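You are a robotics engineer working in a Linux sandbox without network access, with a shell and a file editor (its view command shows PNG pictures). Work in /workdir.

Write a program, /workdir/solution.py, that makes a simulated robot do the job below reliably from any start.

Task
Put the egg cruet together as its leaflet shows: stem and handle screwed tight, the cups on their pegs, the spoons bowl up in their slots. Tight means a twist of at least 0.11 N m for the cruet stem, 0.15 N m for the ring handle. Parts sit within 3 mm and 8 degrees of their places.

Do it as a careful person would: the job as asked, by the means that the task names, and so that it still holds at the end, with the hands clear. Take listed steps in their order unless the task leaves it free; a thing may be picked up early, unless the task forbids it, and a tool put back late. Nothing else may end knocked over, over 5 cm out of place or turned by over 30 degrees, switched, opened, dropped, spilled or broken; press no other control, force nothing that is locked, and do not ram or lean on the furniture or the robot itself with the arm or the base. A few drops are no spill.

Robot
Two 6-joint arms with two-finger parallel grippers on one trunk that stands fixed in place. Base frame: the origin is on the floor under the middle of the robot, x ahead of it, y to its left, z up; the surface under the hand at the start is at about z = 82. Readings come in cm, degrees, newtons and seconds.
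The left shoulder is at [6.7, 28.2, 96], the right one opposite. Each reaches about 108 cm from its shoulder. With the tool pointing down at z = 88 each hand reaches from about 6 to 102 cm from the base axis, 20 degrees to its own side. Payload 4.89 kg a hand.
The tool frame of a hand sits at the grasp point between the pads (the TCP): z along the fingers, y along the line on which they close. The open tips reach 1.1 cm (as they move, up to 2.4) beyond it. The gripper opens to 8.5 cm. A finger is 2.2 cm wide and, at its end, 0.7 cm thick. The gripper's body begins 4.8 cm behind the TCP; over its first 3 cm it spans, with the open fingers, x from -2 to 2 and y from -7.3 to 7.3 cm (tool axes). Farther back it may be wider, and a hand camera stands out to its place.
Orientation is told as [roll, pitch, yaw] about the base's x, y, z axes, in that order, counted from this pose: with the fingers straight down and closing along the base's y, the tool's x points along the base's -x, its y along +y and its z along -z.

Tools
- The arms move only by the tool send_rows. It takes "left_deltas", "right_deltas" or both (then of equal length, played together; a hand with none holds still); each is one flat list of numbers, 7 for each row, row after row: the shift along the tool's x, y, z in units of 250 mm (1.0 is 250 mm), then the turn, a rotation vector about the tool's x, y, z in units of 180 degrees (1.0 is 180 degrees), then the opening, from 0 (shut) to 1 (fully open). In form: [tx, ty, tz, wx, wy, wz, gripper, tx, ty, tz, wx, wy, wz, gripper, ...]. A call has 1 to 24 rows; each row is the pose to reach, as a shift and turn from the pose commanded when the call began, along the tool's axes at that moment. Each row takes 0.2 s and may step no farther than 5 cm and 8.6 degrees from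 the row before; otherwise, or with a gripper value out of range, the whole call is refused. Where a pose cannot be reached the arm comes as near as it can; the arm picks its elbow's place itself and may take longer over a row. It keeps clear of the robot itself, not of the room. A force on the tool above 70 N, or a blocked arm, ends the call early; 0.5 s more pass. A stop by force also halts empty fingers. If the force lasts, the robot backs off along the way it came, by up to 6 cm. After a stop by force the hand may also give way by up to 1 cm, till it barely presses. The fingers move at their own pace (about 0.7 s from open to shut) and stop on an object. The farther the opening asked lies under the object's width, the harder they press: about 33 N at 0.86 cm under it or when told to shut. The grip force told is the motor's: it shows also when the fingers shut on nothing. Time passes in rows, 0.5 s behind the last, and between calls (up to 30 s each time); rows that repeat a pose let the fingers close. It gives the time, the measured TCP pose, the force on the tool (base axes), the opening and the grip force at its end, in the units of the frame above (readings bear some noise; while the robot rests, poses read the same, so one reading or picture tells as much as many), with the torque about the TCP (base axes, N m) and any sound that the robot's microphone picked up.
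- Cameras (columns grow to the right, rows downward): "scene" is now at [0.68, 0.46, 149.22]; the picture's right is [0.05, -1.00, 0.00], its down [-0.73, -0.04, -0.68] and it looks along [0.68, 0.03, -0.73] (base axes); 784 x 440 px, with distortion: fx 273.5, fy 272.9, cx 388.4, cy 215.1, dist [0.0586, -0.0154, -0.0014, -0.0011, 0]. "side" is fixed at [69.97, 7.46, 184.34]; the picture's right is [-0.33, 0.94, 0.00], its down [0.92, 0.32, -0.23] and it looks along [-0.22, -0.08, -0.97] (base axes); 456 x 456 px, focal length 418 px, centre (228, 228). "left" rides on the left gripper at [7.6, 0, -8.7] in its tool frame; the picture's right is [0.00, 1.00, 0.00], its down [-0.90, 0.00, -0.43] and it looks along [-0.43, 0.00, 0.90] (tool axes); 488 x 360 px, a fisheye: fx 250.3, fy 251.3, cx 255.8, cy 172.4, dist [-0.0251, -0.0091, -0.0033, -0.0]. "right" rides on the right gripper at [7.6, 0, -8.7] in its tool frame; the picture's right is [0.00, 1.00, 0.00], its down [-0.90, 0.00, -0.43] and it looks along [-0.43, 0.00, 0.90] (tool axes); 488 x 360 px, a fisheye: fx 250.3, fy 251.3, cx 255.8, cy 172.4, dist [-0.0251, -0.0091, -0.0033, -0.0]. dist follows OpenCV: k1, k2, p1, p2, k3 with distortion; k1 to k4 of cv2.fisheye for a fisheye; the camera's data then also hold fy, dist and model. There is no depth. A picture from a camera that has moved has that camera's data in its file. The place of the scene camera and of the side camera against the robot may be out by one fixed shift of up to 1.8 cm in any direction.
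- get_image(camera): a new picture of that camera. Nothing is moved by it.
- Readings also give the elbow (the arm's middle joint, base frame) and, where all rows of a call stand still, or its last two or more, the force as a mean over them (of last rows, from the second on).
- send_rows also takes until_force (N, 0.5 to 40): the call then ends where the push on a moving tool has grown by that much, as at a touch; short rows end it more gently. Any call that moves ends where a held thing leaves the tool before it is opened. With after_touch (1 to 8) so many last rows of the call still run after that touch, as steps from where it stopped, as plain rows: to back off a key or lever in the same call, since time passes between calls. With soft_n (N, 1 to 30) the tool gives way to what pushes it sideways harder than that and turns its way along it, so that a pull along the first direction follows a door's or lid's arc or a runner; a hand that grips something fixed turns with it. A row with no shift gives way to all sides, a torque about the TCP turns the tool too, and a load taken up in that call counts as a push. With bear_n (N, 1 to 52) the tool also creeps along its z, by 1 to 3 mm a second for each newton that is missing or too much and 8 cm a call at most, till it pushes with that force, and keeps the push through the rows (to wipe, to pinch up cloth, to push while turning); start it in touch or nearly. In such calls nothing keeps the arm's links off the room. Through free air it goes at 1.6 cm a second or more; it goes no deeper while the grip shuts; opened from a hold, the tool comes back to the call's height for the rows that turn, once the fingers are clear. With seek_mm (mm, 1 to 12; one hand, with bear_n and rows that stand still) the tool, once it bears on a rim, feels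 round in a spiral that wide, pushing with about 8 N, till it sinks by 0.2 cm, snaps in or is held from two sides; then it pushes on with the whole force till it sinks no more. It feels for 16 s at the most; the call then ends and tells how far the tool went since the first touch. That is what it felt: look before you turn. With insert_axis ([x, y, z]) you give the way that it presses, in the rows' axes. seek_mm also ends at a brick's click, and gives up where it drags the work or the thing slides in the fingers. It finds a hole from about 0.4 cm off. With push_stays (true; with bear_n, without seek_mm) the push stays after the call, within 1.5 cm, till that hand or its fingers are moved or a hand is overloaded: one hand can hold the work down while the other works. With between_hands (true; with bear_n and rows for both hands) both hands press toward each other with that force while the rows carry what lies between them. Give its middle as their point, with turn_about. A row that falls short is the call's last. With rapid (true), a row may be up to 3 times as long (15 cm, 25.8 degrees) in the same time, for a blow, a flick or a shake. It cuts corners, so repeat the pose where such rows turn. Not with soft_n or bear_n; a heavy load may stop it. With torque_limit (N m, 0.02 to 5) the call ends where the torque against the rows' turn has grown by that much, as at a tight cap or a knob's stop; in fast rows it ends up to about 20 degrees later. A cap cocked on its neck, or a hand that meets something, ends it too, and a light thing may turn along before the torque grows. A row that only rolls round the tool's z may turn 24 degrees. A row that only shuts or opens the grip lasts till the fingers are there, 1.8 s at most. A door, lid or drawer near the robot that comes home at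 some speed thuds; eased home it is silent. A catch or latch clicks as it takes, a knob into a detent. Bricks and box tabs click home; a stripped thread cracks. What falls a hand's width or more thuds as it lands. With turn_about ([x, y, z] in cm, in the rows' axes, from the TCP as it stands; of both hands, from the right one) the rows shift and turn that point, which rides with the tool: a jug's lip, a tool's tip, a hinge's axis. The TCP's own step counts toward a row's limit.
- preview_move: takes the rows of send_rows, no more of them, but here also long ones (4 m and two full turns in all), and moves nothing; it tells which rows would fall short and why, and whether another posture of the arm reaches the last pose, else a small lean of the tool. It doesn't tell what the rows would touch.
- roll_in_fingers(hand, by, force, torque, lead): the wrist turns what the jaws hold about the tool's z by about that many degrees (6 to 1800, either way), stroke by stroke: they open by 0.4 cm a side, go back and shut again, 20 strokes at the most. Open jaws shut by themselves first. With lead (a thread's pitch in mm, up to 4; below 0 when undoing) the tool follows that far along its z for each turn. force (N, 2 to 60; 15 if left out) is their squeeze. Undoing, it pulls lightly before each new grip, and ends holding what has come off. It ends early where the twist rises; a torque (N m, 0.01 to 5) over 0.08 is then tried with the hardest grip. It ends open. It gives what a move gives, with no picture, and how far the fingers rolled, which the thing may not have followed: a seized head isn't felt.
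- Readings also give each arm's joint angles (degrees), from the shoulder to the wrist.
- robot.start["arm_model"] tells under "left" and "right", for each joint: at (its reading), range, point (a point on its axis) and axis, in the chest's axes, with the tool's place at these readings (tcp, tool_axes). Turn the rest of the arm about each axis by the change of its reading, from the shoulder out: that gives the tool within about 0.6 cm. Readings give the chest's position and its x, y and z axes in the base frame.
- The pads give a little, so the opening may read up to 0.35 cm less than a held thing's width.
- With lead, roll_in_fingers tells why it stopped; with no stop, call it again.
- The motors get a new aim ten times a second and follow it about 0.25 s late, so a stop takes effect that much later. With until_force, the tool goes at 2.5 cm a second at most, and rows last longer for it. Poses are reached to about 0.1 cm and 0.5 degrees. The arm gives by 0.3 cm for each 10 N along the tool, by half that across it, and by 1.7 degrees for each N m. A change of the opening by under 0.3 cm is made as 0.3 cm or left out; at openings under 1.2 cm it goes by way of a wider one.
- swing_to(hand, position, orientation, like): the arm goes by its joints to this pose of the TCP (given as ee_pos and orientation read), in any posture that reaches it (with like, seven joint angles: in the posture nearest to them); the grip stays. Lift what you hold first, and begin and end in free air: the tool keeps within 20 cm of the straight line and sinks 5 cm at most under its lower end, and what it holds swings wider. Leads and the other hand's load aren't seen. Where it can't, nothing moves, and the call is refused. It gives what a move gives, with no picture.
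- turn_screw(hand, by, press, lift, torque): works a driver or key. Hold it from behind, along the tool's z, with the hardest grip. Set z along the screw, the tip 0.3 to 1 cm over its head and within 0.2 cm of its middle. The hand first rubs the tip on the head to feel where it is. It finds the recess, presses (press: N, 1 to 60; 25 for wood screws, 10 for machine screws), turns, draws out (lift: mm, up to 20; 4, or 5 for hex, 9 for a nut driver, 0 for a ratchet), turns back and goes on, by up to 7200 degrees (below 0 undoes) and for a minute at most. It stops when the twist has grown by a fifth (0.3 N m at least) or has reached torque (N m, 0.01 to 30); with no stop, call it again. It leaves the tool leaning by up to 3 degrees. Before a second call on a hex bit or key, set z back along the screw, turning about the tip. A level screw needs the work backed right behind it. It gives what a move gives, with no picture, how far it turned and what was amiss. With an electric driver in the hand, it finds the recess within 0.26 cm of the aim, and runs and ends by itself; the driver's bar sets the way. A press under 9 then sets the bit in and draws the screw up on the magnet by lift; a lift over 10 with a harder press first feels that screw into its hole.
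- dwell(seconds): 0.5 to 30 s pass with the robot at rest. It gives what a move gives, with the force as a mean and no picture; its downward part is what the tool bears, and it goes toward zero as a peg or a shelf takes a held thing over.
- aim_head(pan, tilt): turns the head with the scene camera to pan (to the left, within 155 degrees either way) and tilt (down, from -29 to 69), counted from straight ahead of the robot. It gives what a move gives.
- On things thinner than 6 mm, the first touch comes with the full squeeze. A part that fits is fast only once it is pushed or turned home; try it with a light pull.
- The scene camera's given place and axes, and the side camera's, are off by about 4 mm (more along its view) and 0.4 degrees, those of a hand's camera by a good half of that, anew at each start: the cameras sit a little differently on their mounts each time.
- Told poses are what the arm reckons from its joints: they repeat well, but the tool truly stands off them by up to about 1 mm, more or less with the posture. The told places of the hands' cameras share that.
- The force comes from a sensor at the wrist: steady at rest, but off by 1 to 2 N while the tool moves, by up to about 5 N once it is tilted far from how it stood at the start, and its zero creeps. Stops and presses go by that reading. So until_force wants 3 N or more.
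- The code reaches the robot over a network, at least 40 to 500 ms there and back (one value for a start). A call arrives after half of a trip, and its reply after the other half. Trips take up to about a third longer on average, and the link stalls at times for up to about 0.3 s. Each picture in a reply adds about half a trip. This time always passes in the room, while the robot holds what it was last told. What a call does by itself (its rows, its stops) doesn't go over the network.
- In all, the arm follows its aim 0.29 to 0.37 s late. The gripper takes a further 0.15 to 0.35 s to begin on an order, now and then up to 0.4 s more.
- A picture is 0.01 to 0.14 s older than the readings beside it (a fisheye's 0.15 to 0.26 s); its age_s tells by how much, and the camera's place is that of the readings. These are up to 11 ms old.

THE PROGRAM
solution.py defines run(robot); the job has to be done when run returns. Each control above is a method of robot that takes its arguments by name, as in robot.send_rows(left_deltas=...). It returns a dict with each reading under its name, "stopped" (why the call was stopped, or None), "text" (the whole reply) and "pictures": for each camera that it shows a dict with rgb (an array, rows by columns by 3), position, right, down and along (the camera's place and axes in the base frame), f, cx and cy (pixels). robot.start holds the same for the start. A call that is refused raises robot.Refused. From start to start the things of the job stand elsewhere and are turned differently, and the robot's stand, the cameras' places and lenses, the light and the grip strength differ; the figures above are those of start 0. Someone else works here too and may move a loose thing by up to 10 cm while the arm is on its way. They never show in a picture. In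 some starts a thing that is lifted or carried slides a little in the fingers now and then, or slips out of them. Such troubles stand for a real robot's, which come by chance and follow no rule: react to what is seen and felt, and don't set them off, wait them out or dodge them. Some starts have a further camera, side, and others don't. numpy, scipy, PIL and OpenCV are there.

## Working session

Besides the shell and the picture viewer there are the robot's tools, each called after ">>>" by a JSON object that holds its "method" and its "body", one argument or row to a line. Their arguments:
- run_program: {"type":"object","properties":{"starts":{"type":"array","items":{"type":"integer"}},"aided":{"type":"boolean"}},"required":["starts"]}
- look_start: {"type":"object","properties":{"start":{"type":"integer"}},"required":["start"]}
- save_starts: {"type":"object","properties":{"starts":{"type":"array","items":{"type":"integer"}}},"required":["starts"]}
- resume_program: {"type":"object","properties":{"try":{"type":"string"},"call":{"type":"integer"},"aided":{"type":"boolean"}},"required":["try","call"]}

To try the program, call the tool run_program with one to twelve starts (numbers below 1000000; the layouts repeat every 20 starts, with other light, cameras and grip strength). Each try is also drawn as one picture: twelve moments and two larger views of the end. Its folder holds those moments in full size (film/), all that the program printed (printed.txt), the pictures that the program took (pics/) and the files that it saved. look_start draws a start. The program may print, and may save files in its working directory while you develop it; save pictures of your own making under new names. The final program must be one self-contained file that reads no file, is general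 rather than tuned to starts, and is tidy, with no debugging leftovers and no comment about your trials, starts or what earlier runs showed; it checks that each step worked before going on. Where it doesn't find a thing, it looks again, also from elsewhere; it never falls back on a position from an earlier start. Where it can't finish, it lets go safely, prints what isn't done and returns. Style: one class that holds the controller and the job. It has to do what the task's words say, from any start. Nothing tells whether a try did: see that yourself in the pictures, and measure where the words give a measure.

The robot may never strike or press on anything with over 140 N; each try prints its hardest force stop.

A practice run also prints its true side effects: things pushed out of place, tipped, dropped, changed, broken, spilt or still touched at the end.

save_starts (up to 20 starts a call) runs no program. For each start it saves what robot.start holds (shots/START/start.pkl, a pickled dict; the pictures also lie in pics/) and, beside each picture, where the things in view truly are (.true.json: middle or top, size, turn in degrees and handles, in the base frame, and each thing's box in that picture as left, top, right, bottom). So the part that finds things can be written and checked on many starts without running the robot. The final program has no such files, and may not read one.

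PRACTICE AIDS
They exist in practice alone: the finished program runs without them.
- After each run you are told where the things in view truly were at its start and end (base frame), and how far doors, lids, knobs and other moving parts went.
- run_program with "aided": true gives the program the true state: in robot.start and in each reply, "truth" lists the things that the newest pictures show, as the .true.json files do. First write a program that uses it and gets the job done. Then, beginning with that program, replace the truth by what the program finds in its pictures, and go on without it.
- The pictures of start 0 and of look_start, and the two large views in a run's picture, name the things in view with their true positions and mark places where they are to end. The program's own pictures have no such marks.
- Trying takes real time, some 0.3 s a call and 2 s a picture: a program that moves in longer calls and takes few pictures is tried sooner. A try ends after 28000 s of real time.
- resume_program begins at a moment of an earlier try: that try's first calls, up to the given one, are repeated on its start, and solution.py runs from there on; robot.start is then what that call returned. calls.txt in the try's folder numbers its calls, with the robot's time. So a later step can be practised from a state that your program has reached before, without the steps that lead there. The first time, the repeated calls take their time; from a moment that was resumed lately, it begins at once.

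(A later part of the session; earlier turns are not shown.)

View /workdir/v/a.png

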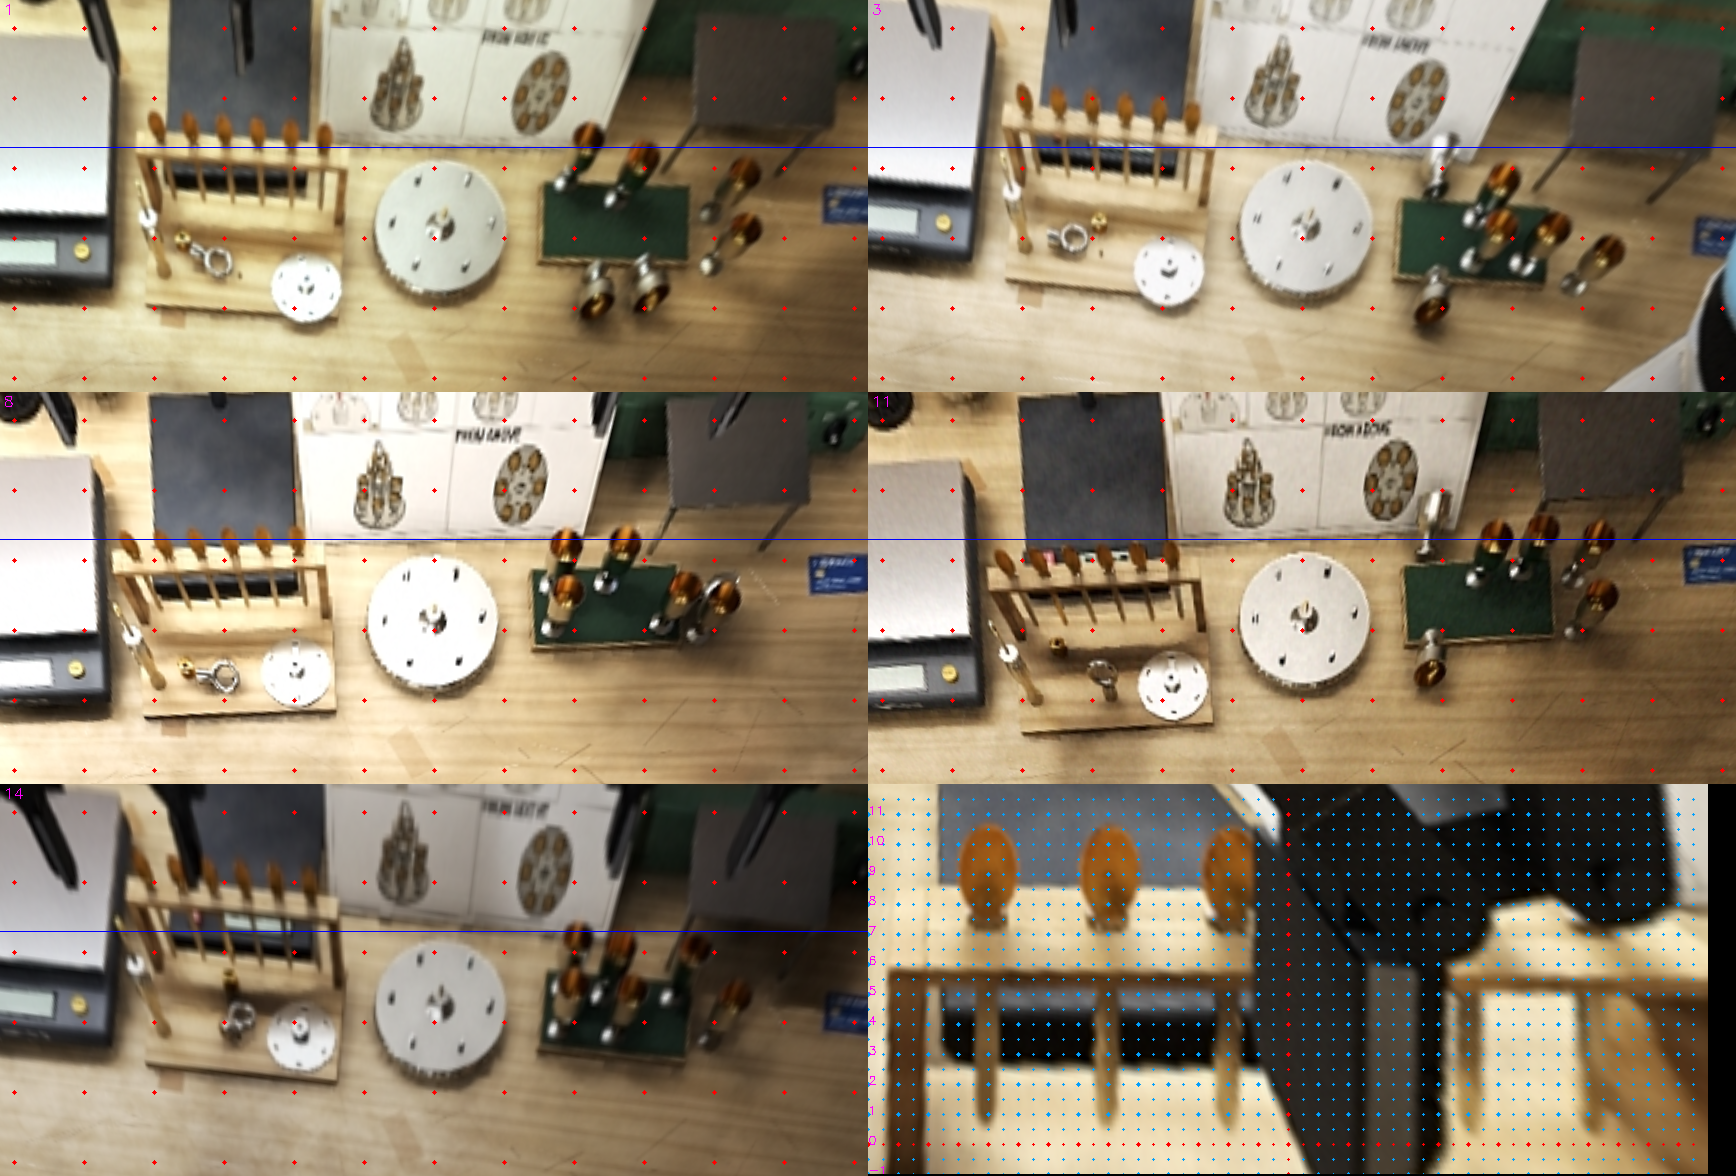

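```bash
cd /workdir; ls; ls dev; cat dev/mk.sh; cat dev/p1_head.py dev/p2_geom.py
```

```text
dev
pics
runs
shots
solution.py
start0
v
LN.npy
S.pkl
e1.py
e2.py
e3.py
e4.py
e5.py
e6.py
e7.py
e8.py
e9.py
geo.py
geo0.py
lib0.py
mk.sh
off.py
p1_head.py
p2_geom.py
p3_shape.py
p4_parts.py
ring0.py
t1.py
t2.py
t3.py
t4.py
t5.py
t6.py
t7.py
t8.py
t9.py
t_base.py
t_cal.py
t_gauge.py
t_grip.py
x_arm.py
x_exp.py
#!/bin/bash
# mk.sh files... : concatenate into solution.py
cd /workdir/dev; cat "$@" | grep -v '^from geo' > ../solution.py
"""Puts the egg cruet together: stem, cups, spoon plate, collar, ring handle, spoons.

Lengths are in cm and angles in degrees. Parts are found by fitting their outlines to the pictures of the hand
cameras; a pose is a pair (point, rotation matrix).
"""
from types import SimpleNamespace as Record

import cv2
import numpy as np
from scipy.optimize import least_squares
from scipy.spatial.transform import Rotation

HANDS = ("left", "right")
X, Y, Z = np.eye(3)
DOWN = np.diag([-1.0, 1.0, -1.0])
FULL_WIDTH = 8.5

# Straight edges of the open gripper as its own camera sees them (tool frame, from - to); the other finger mirrors them.
GRIPPER_EDGES = (
    (-1.164, 4.275, 1.186, -1.167, 4.275, -1.838), (0.794, 4.237, 1.137, -0.530, 4.222, 1.136),
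    (0.977, 4.882, 1.077, 0.963, 4.319, 1.069), (0.650, 5.727, -1.973, 0.692, 5.692, -0.344),
    (1.550, 3.155, -4.605, 1.606, 2.284, -5.635), (1.680, 3.061, -6.653, 1.657, 4.053, -5.502),
    (-1.262, 6.259, -3.843, -1.341, 6.015, -6.160), (1.104, 7.199, -7.062, 1.148, 7.544, -4.091),
    (0.999, 1.419, -4.776, 0.989, 0.936, -4.769), (0.972, 0.715, -4.783, 0.988, 0.206, -4.930),
    (0.610, 6.646, -3.097, 0.713, 6.111, -2.993))


# ---------------------------------------------------------------- geometry

def unit(v):
    v = np.asarray(v, float)
    return v / (np.linalg.norm(v, axis=-1, keepdims=True) + 1e-12)


def turn(axis, degrees):
    return Rotation.from_rotvec(unit(axis) * np.radians(degrees)).as_matrix()


def upright(yaw=0.0):
    """The tool pointing straight down."""
    return turn(Z, yaw) @ DOWN


def heading(yaw):
    return np.array([np.cos(np.radians(yaw)), np.sin(np.radians(yaw)), 0.0])


def bearing(v):
    return np.degrees(np.arctan2(v[1], v[0]))


def wrap(angle, period=360.0):
    return (angle + period / 2) % period - period / 2


def angle_between(a, b):
    return np.degrees(np.arccos(np.clip(unit(a) @ unit(b), -1, 1)))


def aligning(a, b):
    """The smallest rotation that takes direction a to direction b."""
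    return turn(np.cross(a, b), angle_between(a, b))


def flat(v):
    return np.array([v[0], v[1], 0.0])


def at_height(v, z):
    return np.array([v[0], v[1], z])


def apart(a, b):
    return float(np.hypot(a[0] - b[0], a[1] - b[1]))


def tip_reach(width):
    """How far the finger tips stand beyond the TCP at this opening."""
    return np.sqrt(5.75 ** 2 - (width / 2 - 0.57) ** 2) - 3.3


# ---------------------------------------------------------------- pictures

def project(view, points):
    """Pixels of points, for a fisheye or a plain lens."""
    x, y, z = np.moveaxis((points - view.position) @ view.axes, -1, 0)
    k = view.dist
    if view.fisheye:
        r = np.hypot(x, y) + 1e-9
        t = np.arctan2(r, z)
        t2 = t * t
        s = t * (1 + t2 * (k[0] + t2 * (k[1] + t2 * (k[2] + t2 * k[3])))) / r
        u, v = x * s, y * s
    else:
        z = np.maximum(z, 1e-3)
        x, y = np.clip(x / z, -2, 2), np.clip(y / z, -2, 2)
        r2 = x * x + y * y
        s = 1 + r2 * (k[0] + r2 * (k[1] + r2 * k[4]))
        u = x * s + 2 * k[2] * x * y + k[3] * (r2 + 2 * x * x)
        v = y * s + k[2] * (r2 + 2 * y * y) + 2 * k[3] * x * y
    return np.stack([u, v], -1) * view.focal + view.centre


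def project_edges(view, points, tangents):
    """Pixels of edge points, and the edges' unit normals in the picture."""
    pixels = project(view, points)
    along = unit(project(view, points + 0.01 * tangents) - pixels)
    return pixels, np.stack([-along[..., 1], along[..., 0]], -1)


def sample(image, pixels):
    """The image at a two-dimensional array of pixels; zero outside it."""
    return cv2.remap(image, pixels.astype(np.float32), None, cv2.INTER_LINEAR)


def edge_field(rgb, blur=0.7, floor=1.5):
    """Edge strength against the local contrast, as a vector at twice the gradient's angle."""
    image = cv2.GaussianBlur(rgb.astype(np.float32), (0, 0), blur)
    gx = cv2.Scharr(image, cv2.CV_32F, 1, 0, scale=1 / 32)
    gy = cv2.Scharr(image, cv2.CV_32F, 0, 1, scale=1 / 32)
    xx, xy, yy = (gx * gx).mean(2), (gx * gy).mean(2), (gy * gy).mean(2)
    energy = xx + yy + 1e-9
    gain = 1 / (np.sqrt(energy) * (np.sqrt(cv2.GaussianBlur(energy, (0, 0), 3.0)) + floor))
    return np.dstack([(xx - yy) * gain, 2 * xy * gain])


def response(field, normals):
    """How strongly samples of an edge field show edges with these normals."""
    nx, ny = normals[..., 0], normals[..., 1]
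    return field[..., 0] * (nx * nx - ny * ny) + field[..., 1] * 2 * nx * ny


def make_view(picture):
    axes = np.array([picture["right"], picture["down"], picture["along"]], float).T
    return Record(rgb=picture["rgb"], position=np.array(picture["position"], float),
                  axes=Rotation.from_matrix(axes).as_matrix(), fisheye=picture.get("model") == "fisheye",
                  focal=np.array([picture["f"], picture.get("fy", picture["f"])]),
                  centre=np.array([picture["cx"], picture["cy"]]), dist=np.array(picture.get("dist", np.zeros(5))),
                  valid=np.ones(picture["rgb"].shape[:2], np.float32), field=edge_field(picture["rgb"]))


def moved(view, position, axes):
    return Record(**{**vars(view), "position": position, "axes": axes})


def calibrate_mount(view):
    """Where a hand camera truly sits, from the open gripper's outline in its picture.

    The view is given in the tool's frame. Returns the view at its true place and the share of the outline that fits.
    """
    points, tangents, sides = [], [], []
    for edge in np.reshape(GRIPPER_EDGES, (-1, 2, 3)):
        for side in (1, -1):
            a, b = edge * [1, side, 1]
            count = int(np.clip(np.linalg.norm(b - a) * 6, 4, 12))
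            points += list(np.linspace(a, b, count))
            tangents += [b - a] * count
            sides += [side] * count
    points, tangents, sides = np.array(points), np.array(tangents), np.array(sides)[:, None]
    grey = cv2.GaussianBlur(view.rgb.astype(np.float32).mean(2), (0, 0), 0.8)
    rows = np.arange(len(points))[:, None]

    def mounted(x):
        return moved(view, view.position + x[:3], view.axes @ Rotation.from_rotvec(x[3:6], degrees=True).as_matrix())

    def outline(x):
        pixels, normals = project_edges(mounted(x), points, tangents)
        return pixels + normals * sides * (x[6] - 1.0), normals * sides

    def misfit(x, seen):
        pixels, normals = outline(x)
        return ((seen - pixels) * normals).sum(1)

    x = np.zeros(7)
    for span, spread in ((24, 6.0), (12, 3.0), (6, 1.5), (3, 0.5), (2, 0.3)):
        pixels, normals = outline(x)
        steps = np.arange(-span - 2, span + 2.01, 0.25)
        inner, before, after = (sample(grey, pixels[:, None] + normals[:, None] * (steps + d)[:, None])
                                for d in (-2.5, -0.75, 0.75))
        rise = after - before
        near = np.clip((rise / (inner + 15)).argmax(1)[:, None] + np.arange(-2, 7), 0, len(steps) - 1)
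        peak = near[rows, rise[rows, near].argmax(1)[:, None]]
        near = np.clip(peak + np.arange(-5, 6), 0, len(steps) - 1)
        weight = np.maximum(rise[rows, near] - 0.6 * rise[rows, peak], 0) + 1e-9
        seen = pixels + normals * ((weight * steps[near]).sum(1) / weight.sum(1))[:, None]
        good = rise[rows, peak][:, 0] > 12
        x = least_squares(lambda x: np.r_[misfit(x, seen)[good], x * spread], x, f_scale=spread,
                          loss="soft_l1" if spread > 1 else "cauchy").x
    return mounted(x), float(np.mean(good & (np.abs(misfit(x, seen)) < 0.6)))


def gripper_boxes(width):
    """The gripper at this opening as convex bodies, each given by its corners in the tool's frame."""
    pad, tip = width / 2, tip_reach(width)
    knuckle = tip - 4.7
    shapes = [(1.1, [(pad, tip), (pad + 0.7, tip), (pad + 1.5, tip - 3.8), (pad, tip - 3.8)]),
              (1.85, [(pad + 0.1, knuckle + 0.6), (pad + 1.4, knuckle + 0.6), (2.0, -8.3), (0.7, -7.3)]),
              (1.35, [(pad + 1.0, knuckle + 0.7), (pad + 3.3, knuckle + 0.5), (pad + 3.4, knuckle - 1.0),
                      (pad / 3 + 5.6, -8.5), (3.0, -8.5)])]
    bodies = [np.array([(x, side * y, z) for x in (-half, half) for y, z in corners])
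              for half, corners in shapes for side in (1, -1)]
    return bodies + [np.array([(x, y, z) for x in (-1.8, 1.8) for y in (-2.6, 2.6) for z in (-4.8, -8.5)])]


def open_area(view, width):
    """The part of a hand camera's picture (the view in the tool's frame) that shows the room."""
    hidden = np.zeros(view.rgb.shape[:2], np.uint8)
    for corners in gripper_boxes(width):
        edges = np.linspace(corners[:, None], corners[None], 5).reshape(-1, 3)
        cv2.fillConvexPoly(hidden, cv2.convexHull(np.round(project(view, edges)).astype(np.int32)), 1)
    v, u = np.indices(hidden.shape)
    hidden[np.hypot(u - view.centre[0], v - view.centre[1]) > 0.97 * view.focal[0]] = 1
    return 1.0 - cv2.dilate(hidden, np.ones((5, 5))).astype(np.float32)
```

```bash
cd /workdir; cat dev/p3_shape.py dev/p4_parts.py
```

```text
# ---------------------------------------------------------------- shapes and their outlines

def circle(radius, count):
    a = np.linspace(0, 2 * np.pi, count, endpoint=False)
    return radius * np.c_[np.cos(a), np.sin(a), 0 * a], np.c_[-np.sin(a), np.cos(a), 0 * a]


def joined(corners):
    corners = np.array(corners, float)
    return list(zip(corners[:-1], corners[1:]))


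def strokes(lines, step):
    """Points and tangents along straight lines, each given by its two ends."""
    points, tangents = [], []
    for a, b in np.array(lines, float):
        count = max(1, int(round(np.linalg.norm(b - a) / step)))
        points += [a + (b - a) * (i + 0.5) / count for i in range(count)]
        tangents += [unit(b - a)] * count
    return np.array(points), np.array(tangents)


def lathe(profile, rims=(), at=(0, 0, 0), axes=np.eye(3), step=0.15, grain=0.025):
    """A turned body. Its profile (radius, height) runs from below, round the outside, to the top.

    Rims are the numbers of the profile's corners that show as edges from any side.
    """
    profile = np.array(profile, float)
    low = profile[:, 1].min()
    solid = np.zeros((int(np.ptp(profile[:, 1]) / grain) + 2, int(profile[:, 0].max() / grain) + 2), np.uint8)
    cv2.fillPoly(solid, [np.round((profile - [0, low]) / grain).astype(np.int32)], 1)
    solid = cv2.erode(np.pad(solid, 1), np.ones((3, 3)))[1:-1, 1:-1]
    slopes = unit(np.diff(profile, axis=0))
    hoops = []
    for i, (radius, height) in enumerate(profile[1:-1], 1):
        before, after = slopes[i - 1], slopes[i]
        if i in rims or before[0] * after[1] > before[1] * after[0]:
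            out, tangents = circle(1.0, int(np.clip(2 * np.pi * radius / step, 12, 120)))
            faces = [(out * dz - Z * dr) * (i not in rims) for dr, dz in (before, after)]
            hoops.append(np.stack([out * radius + Z * height, tangents, *faces]))
    points, tangents = strokes(joined(np.insert(profile, 1, 0, axis=1)), step)
    rising = np.abs(tangents[:, 2]) > 0.1
    return Record(at=np.array(at, float), axes=axes, solid=solid, low=low, grain=grain, hoops=np.hstack(hoops),
                  flank=(points[rising], tangents[rising]))


def shape(bodies=(), lines=(), step=0.15):
    """A part's look: turned bodies and sharp straight edges."""
    return Record(bodies=bodies, lines=strokes(lines, step) if len(lines) else None)


def outline(look, eye):
    """Points and tangents of the edges that an eye at this place in the part's frame sees."""
    found = [look.lines] if look.lines else []
    for body in look.bodies:
        sight = (eye - body.at) @ body.axes
        points, tangents, before, after = body.hoops
        edge = ((sight - points) * before).sum(1) * ((sight - points) * after).sum(1) <= 0
        edges = [(points[edge], tangents[edge])]
        points, slopes = body.flank
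        cos = (points[:, 0] + slopes[:, 0] / slopes[:, 2] * (sight[2] - points[:, 2])) / (np.hypot(*sight[:2]) + 1e-9)
        points, slopes, cos = (a[np.abs(cos) < 0.8] for a in (points, slopes, cos))
        for side in (1, -1):
            a = np.radians(bearing(sight)) + side * np.arccos(cos)
            out = np.c_[np.cos(a), np.sin(a), 0 * a]
            edges.append((out * points[:, :1] + Z * points[:, 2:], out * slopes[:, :1] + Z * slopes[:, 2:]))
        found += [(body.at + points @ body.axes.T, tangents @ body.axes.T) for points, tangents in edges]
    points, tangents = (np.vstack(a) for a in zip(*found))
    rays = unit(eye - points)
    probes = points[:, None] + rays[:, None] * np.geomspace(0.08, 9.0, 40)[:, None]
    seen = np.abs((rays * tangents).sum(1)) < 0.93
    for body in look.bodies:
        q = (probes - body.at) @ body.axes
        cell = np.stack([np.maximum(np.hypot(q[..., 0], q[..., 1]), 2 * body.grain), q[..., 2] - body.low], -1)
        seen &= ~sample(body.solid, cell / body.grain).any(1)
    return points[seen], tangents[seen]


def shift(direction, reach):
    """A freedom for fit: a shift of up to this far."""
    return np.r_[unit(direction) * reach, 0, 0, 0]


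def swing(axis, degrees, about=(0, 0, 0)):
    """A freedom for fit: a turn of up to this much, about a point given from the pose's own."""
    w = unit(axis) * np.radians(degrees)
    return np.r_[-np.cross(w, about), w]


def match(views, part, pose):
    """How well each view shows the part's outline at this pose, and how many of its points it could show."""
    scores, counts = [], []
    for view in views:
        points, tangents = outline(part, (view.position - pose[0]) @ pose[1])
        pixels, normals = project_edges(view, pose[0] + points @ pose[1].T, tangents @ pose[1].T)
        counts.append(sample(view.valid, pixels[None]).sum())
        scores.append(np.maximum(response(sample(view.field, pixels[None])[0], normals), -0.2).sum() / (counts[-1] + 5))
    return np.array(scores), np.array(counts)


def fit(views, part, pose, freedoms, scales=(1.0, 0.3, 0.1)):
    """The pose within these freedoms at which the part's outline best meets the views' edges, and its score."""
    point, axes = pose
    freedoms = np.array(freedoms)
    dice = np.random.default_rng(0)
    for scale in scales:
        pixels, normals, slopes = [], [], []
        for view in views:
            points, tangents = outline(part, (view.position - point) @ axes)
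            arms = points @ axes.T
            pixel, normal = project_edges(view, point + arms, tangents @ axes.T)
            steps = freedoms[:, None, :3] + np.cross(freedoms[:, None, 3:], arms)
            pixels.append(pixel)
            normals.append(normal)
            slopes.append(((project(view, point + arms + 0.01 * steps) - pixel) * normal).sum(-1) * 100 * scale)
        slopes = np.hstack(slopes)
        span = np.clip(np.abs(slopes).sum(0).max(), 2.0, 45.0)
        offsets = np.linspace(-span, span, 2 * int(min(4 * span, 50)) + 1)
        table = np.vstack([response(sample(view.field, pixel[:, None] + normal[:, None] * offsets[:, None]), normal[:, None])
                           for view, pixel, normal in zip(views, pixels, normals)])
        table = np.maximum(table, -0.2).astype(np.float32)
        rows = np.arange(len(table), dtype=np.float32)
        best, spread = np.zeros(len(freedoms)), np.full(len(freedoms), 0.6)
        for count in (150 * len(freedoms), 120, 80, 60, 60):
            trials = np.clip(best + spread * dice.standard_normal((count, len(freedoms))), -1, 1)
            trials[0] = best
            columns = (trials @ slopes + span) / (offsets[1] - offsets[0])
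            worth = sample(table, np.stack([columns, np.broadcast_to(rows, columns.shape)], -1)).sum(1)
            elite = trials[np.argsort(-worth)[:8]]
            best, spread = elite[0], np.maximum(np.sqrt(((elite - elite[0]) ** 2).mean(0)), 0.3 * spread)
        step = best * scale @ freedoms
        point, axes = point + step[:3], Rotation.from_rotvec(step[3:]).as_matrix() @ axes
    scores, counts = match(views, part, (point, axes))
    return (point, axes), float(scores @ counts / (counts.sum() + 1e-9))


def plan_maps(views, middle, half, grain=0.15):
    """Returns a function that gives, for a height, the views' edges laid on that level plane and averaged."""
    xs, ys = (middle[i] + np.arange(-half[i], half[i], grain) for i in (0, 1))
    cache = {}

    def level(z):
        if z not in cache:
            grid = np.stack(np.broadcast_arrays(xs[None], ys[:, None], z), -1)
            total, weights = 0.0, 0.3
            for view in views:
                pixels = project(view, grid)
                weight = cv2.erode(sample(view.valid, pixels), np.ones((3, 3))) * unit(view.position - grid)[..., 2] ** 2
                total = total + edge_field(sample(view.rgb, pixels), 0.8, 2.0) * weight[..., None]
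                weights = weights + weight
            cache[z] = cv2.GaussianBlur((total / weights[..., None]).astype(np.float32), (0, 0), 0.7)
        return cache[z]

    return Record(level=level, xs=xs, ys=ys, grain=grain)


def search(maps, part, rests, count, gap):
    """The likeliest poses of a part, among these ways to rest (height, rotation), at least a gap apart."""
    best = np.full((len(maps.ys), len(maps.xs)), -9.0, np.float32)
    which = np.zeros(best.shape, int)
    for index, (z, axes) in enumerate(rests):
        points, tangents = (a @ axes.T for a in outline(part, (40 * Z + 0.01 * X) @ axes))
        points, tangents = points[np.abs(tangents[:, 2]) < 0.5], unit(tangents[np.abs(tangents[:, 2]) < 0.5, :2])
        levels = np.round((points[:, 2] + z) / 0.6) * 0.6
        cells = np.round(points[:, :2] / maps.grain).astype(int)
        size = np.abs(cells).max()
        total = np.zeros_like(best)
        for height in np.unique(levels):
            here = levels == height
            tx, ty = tangents[here].T
            for channel, weights in enumerate((ty * ty - tx * tx, -2 * tx * ty)):
                kernel = np.zeros((2 * size + 1,) * 2, np.float32)
                np.add.at(kernel, (cells[here, 1] + size, cells[here, 0] + size), weights / len(points))
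                total += cv2.filter2D(maps.level(round(height, 1))[..., channel], -1, kernel, borderType=cv2.BORDER_CONSTANT)
        which[total > best] = index
        best = np.maximum(best, total)
    poses = []
    for _ in range(count):
        j, i = np.unravel_index(best.argmax(), best.shape)
        z, axes = rests[which[j, i]]
        poses.append(((np.array([maps.xs[i], maps.ys[j], z]), axes), float(best[j, i])))
        cv2.circle(best, (int(i), int(j)), int(gap / maps.grain), -9.0, -1)
    return poses



# ---------------------------------------------------------------- the parts

PEG_CIRCLE, PEG_HEIGHT, BOSS_HEIGHT, STUD_TOP = 6.8, 1.0, 1.2, 2.3
SLOT_CIRCLE, PLATE_TOP, HUB_TOP = 3.8, 0.3, 1.6

BASE_DISC = shape([lathe([(0, -0.05), (9.0, 0), (0, 0)], [1])])
BASE_BOSS = lathe([(0, 0), (2.0, 0), (1.0, BOSS_HEIGHT), (0.3, BOSS_HEIGHT), (0.3, STUD_TOP), (0, STUD_TOP)], [1, 2, 4])
BASE_PEGS = [lathe([(0, 0), (0.4, 0), (0.4, PEG_HEIGHT), (0, PEG_HEIGHT)], [1, 2], PEG_CIRCLE * heading(60 * i))
             for i in range(6)]
BASE = shape([*BASE_DISC.bodies, BASE_BOSS, *BASE_PEGS])

CUP = shape([lathe([(0, 0), (1.55, 0), (1.55, 0.1), (0.7, 0.5), (0.7, 1.4), (1.1, 1.55), (1.6, 2.1), (1.95, 2.9),
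                    (2.06, 3.7), (2.06, 5.2), (1.94, 5.2), (1.94, 3.7), (1.8, 2.9), (1.4, 2.2), (0, 1.8)],
                   [9, 10], step=0.2)])
STEM = shape([lathe([(0, 0), (1.0, 0), (1.0, 0.7), (0.7, 1.3), (0.7, 3.0), (1.05, 3.5), (1.05, 6.2), (0.75, 6.7),
                     (1.05, 7.25), (1.05, 7.4), (0.275, 7.4), (0.275, 11.5), (0, 11.5)], [9, 11])])
PLATE = shape([lathe([(0, 0), (4.8, 0), (4.8, PLATE_TOP), (1.2, PLATE_TOP), (1.2, HUB_TOP), (0.35, HUB_TOP), (0.35, 0)],
                     [2, 3, 4, 5], step=0.25)],
              [line for i in range(6) for line in joined(
                  [turn(Z, 60 * i) @ [SLOT_CIRCLE + 0.21 * a, 0.45 * b, PLATE_TOP]
                   for a, b in ((1, 1), (-1, 1), (-1, -1), (1, -1), (1, 1))])], 0.12)
COLLAR = shape([lathe([(0.4, 0), (0.75, 0), (1.02, 0.35), (1.02, 1.05), (0.75, 1.4), (0.4, 1.4), (0.4, 0)], [5], step=0.1)])
RING = lathe([(1.65 + 0.37 * np.cos(a), 0.37 * np.sin(a)) for a in np.radians(np.arange(0, 391, 30))],
             at=(0, 0, 3.75), axes=turn(X, 90))
HANDLE = shape([lathe([(0, 0), (0.92, 0), (0.92, 1.5), (0.6, 1.9), (0, 1.9)], [1]), RING])
SPOON = shape(lines=[line for side in (1, -1) for line in joined(
    [(side * x, 0, z) for x, z in [(0.1, 0), (0.35, 0.5), (0.35, 6.65), (0.68, 6.65), (0.68, 7.05)]])
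    + joined([(side * np.sin(a), 0, 8.45 + 1.62 * np.cos(a)) for a in np.linspace(0, 2.5, 12)])])
```

```bash
cd /workdir; cat dev/x_arm.py dev/x_exp.py
```

```text
SHOULDER = {"left": np.array([6.0, 42.0, 96.0]), "right": np.array([6.0, -42.0, 96.0])}
SIDE = {"left": 1, "right": -1}


def posture(hand, pose):
    """The arm's reach to spare at this tool pose, its pan, and the wrist's roll."""
    point, axes = pose
    wrist = point - 24.2 * axes[:, 2] - SHOULDER[hand]
    pan = bearing(wrist) + SIDE[hand] * np.degrees(np.arcsin(13.4 / max(np.hypot(*wrist[:2]), 13.4)))
    across = heading(pan + 90)
    link = unit(np.cross(axes[:, 2], across))
    spare = 81.7 - np.linalg.norm(wrist - across * (wrist @ across) - 10.0 * link)
    return spare, pan, bearing([-link @ axes[:, 0], -link @ axes[:, 1]])


def lean_and_yaw(hand, pose):
    """The tool's lean as a rotation vector, and its yaw counted so that it follows the wrist's roll."""
    lean = aligning(-Z, pose[1][:, 2])
    pan = posture(hand, pose)[1]
    return Rotation.from_matrix(lean).as_rotvec(), pan + wrap(bearing(-lean.T @ pose[1][:, 0]) - pan)


def between(hand, start, end, step=4.5, swivel=7.5):
    """The poses of a straight move, in steps that a row may take."""
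    (lean0, yaw0), (lean1, yaw1) = lean_and_yaw(hand, start), lean_and_yaw(hand, end)
    turning = np.hypot(np.degrees(np.linalg.norm(lean1 - lean0)), yaw1 - yaw0)
    count = max(1, int(np.ceil(max(np.linalg.norm(end[0] - start[0]) / step, turning / swivel))))
    return [(start[0] + (end[0] - start[0]) * s,
             Rotation.from_rotvec(lean0 + (lean1 - lean0) * s).as_matrix() @ upright(yaw0 + (yaw1 - yaw0) * s))
            for s in np.arange(1, count + 1) / count]


class Arm:
    def __init__(self, robot):
        self.robot = robot
        self.state = dict(robot.start)
        self.width = {hand: min(FULL_WIDTH, robot.start[hand + "_gripper_width"]) for hand in HANDS}
        self.mount, self.told = {}, {}
        self.logf = open('log.txt', 'w'); self.n = 0

    def log(self, *a):
        print(*a, file=self.logf, flush=True)

    def show(self, h, tag=''):
        st = self.state
        self.log(tag, 't', st['t'], h, st[h + '_ee_pos'], st[h + '_orientation'], 'F', st[h + '_wrist_force'], 'T', st[h + '_ft_torque'], 'w', st[h + '_gripper_width'], st[h + '_grasp_force'])

    def call(self, control, **arguments):
        reply = getattr(self.robot, control)(**arguments)
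        self.state.update(reply)
        return reply

    def reading(self, hand, name):
        return np.array(self.state[f"{hand}_{name}"], float)

    def pose(self, hand):
        return self.reading(hand, "ee_pos"), Rotation.from_euler("xyz", self.reading(hand, "orientation"), degrees=True).as_matrix() @ DOWN

    def play(self, hand, poses, **options):
        point, axes = self.pose(hand)
        rows = [[*((p - point) @ axes / 25), *(Rotation.from_matrix(axes.T @ a).as_rotvec() / np.pi), self.width[hand] / FULL_WIDTH] for p, a in poses]
        return self.call("send_rows", **{hand + "_deltas": np.ravel(rows).tolist()}, **options)

    def move(self, hand, *goals, step=4.5, swivel=7.5, **options):
        poses = [self.pose(hand)]
        for goal in goals:
            poses += between(hand, poses[-1], goal, step, swivel)
        for first in range(1, len(poses), 24):
            reply = self.play(hand, poses[first:first + 24], **options)
            if reply["stopped"]:
                self.log('STOP', reply['stopped'][:80])
                break
        return reply

    def grip(self, hand, width):
        self.width[hand] = width
        self.play(hand, [self.pose(hand)])
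        return float(self.reading(hand, "gripper_width"))

    def look(self, hand, tag=''):
        import pickle
        picture = self.call("get_image", camera=hand)["pictures"][hand]
        view = make_view(picture)
        point, axes = self.pose(hand)
        if hand not in self.told:
            self.told[hand] = (view.position - point) @ axes, axes.T @ view.axes
        axes = view.axes @ self.told[hand][1].T
        if hand not in self.mount:
            self.mount[hand], share = calibrate_mount(moved(view, *self.told[hand]))
            self.log('mount', hand, share, self.mount[hand].position)
        mount = self.mount[hand]
        view = moved(view, point + axes @ mount.position, axes @ mount.axes)
        view.valid = open_area(mount, float(self.reading(hand, "gripper_width")))
        view.field = view.field * view.valid[..., None]
        view.tool = point, axes
        self.n += 1
        pickle.dump({k: v for k, v in vars(view).items() if k != 'field'}, open('v%03d_%s_%s.pkl' % (self.n, hand, tag), 'wb'))
        return view

np.set_printoptions(suppress=True, precision=2, linewidth=200)
I3 = np.eye(3)
MID = {'cruet stem': 5.75, 'plated egg cup': 2.6, 'slotted spoon plate': 0.8, 'gilt collar': 0.7, 'ring handle': 2.9, 'egg spoon': 5.05}


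class Exp(Arm):
    def things(self, name):
        return [t for t in self.robot.start['truth'] if t['name'] == name]

    def true(self, name, near, h='scene'):
        ts = [t for t in self.call('get_image', camera=h)['truth'] if t['name'] == name]
        if ts:
            t = min(ts, key=lambda t: np.linalg.norm(np.array(t['centre']) - near)); self.log('TRUE', name, t['centre'], t['yaw'], t['tilt'], t['foot_top_z'])

    def foot(self, t):
        return np.array([*t['centre'][:2], t['foot_top_z'][0]])

    def over(self, h, p, yaw, z=103):
        a = self.pose(h)
        self.move(h, (at_height(a[0], max(z, a[0][2])), a[1]), (at_height(p, max(z, p[2])), upright(yaw)), (np.array(p, float), upright(yaw)))

    def park(self, h):
        self.over(h, np.array([50, 40 * SIDE[h], 110.]), 0)

    def base(self, h, c, z=98):
        V = []
        for yaw in (-60, 0, 60):
            self.over(h, at_height(c, z), yaw); V.append(self.look(h, 'base'))
        pose, sc = fit(V, BASE_DISC, (at_height(c, 83.3), I3), [shift(X, 1), shift(Y, 1), shift(Z, .5)])
        pose, sc = max((fit(V, BASE, (pose[0], turn(Z, a)), [swing(Z, 5)], (1,)) for a in range(0, 60, 10)), key=lambda r: r[1])
        pose, sc = fit(V, BASE, pose, [shift(X, .2), shift(Y, .2), shift(Z, .3), swing(Z, 2)])
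        self.log('base', h, pose[0], bearing(pose[1][:, 0]), sc)
        return pose

    def locate(self, h, part, pose, z, yaw, tag, spin=0):
        V = []
        for back in (6, 0):
            self.over(h, at_height(pose[0], z) + back * heading(yaw), yaw); V.append(self.look(h, tag))
        pose, sc = fit(V, part, pose, [shift(X, .4), shift(Y, .4), shift(Z, .15)] + ([swing(Z, spin)] if spin else []))
        self.log('locate', tag, pose[0], bearing(pose[1][:, 0]), sc)
        return pose, V

    def inhand(self, h, part, rel, tag):
        v = self.look(h, tag); p, R = v.tool
        pose = (p + R @ rel[0], R @ rel[1])
        got, sc = fit([v], part, pose, [shift(R[:, 0], .2), shift(R[:, 1], .15)])
        self.log('inhand', tag, (got[0] - pose[0]) @ R, sc)
        return v

    def refresh(self):
        self.robot.start['truth'] = self.call('get_image', camera='scene')['truth']

    def torque(self, h, n=4):
        return np.array([self.call('dwell', seconds=0.5)[h + '_ft_torque'][2] for _ in range(n)])

    def take(self, h, part, pose, zlook, yaw, tcp, width, tag, spin=0, shut=0, lean=I3):
        pose, V = self.locate(h, part, pose, zlook, yaw, tag, spin)
        self.grip(h, width)
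        if spin and part is not PLATE: yaw = yaw + wrap(bearing(pose[1][:, 0]) - yaw, 180)
        self.move(h, (pose[0] + (tcp + 3) * Z, lean @ upright(yaw))); self.move(h, (pose[0] + tcp * Z, lean @ upright(yaw))); self.look(h, tag + '_at')
        self.grip(h, shut); self.show(h, 'shut')
        p, R = self.pose(h); rel = ((pose[0] - p) @ R, R.T @ pose[1]); self.log('rel', rel[0])
        self.inhand(h, part, rel, tag + '_shut')
        return rel

    def put(self, h, part, rel, seat, yaw, above, tag, z=103, width=None):
        R = upright(yaw); goal = seat + above * Z - R @ rel[0]
        self.over(h, goal, yaw, z); self.move(h, (goal, R)); self.log('goal', goal); self.show(h, 'hover')
        self.inhand(h, part, rel, tag + '_hover')
        self.move(h, (goal - (above + .3) * Z, R), step=.3, until_force=5); self.show(h, 'touch'); self.log('left over', self.pose(h)[0] - goal + above * Z)
        self.look(h, tag + '_touch')
        if width:
            self.grip(h, width); p, R = self.pose(h); self.move(h, (p + 6 * Z, R)); self.look(h, tag + '_done')
```

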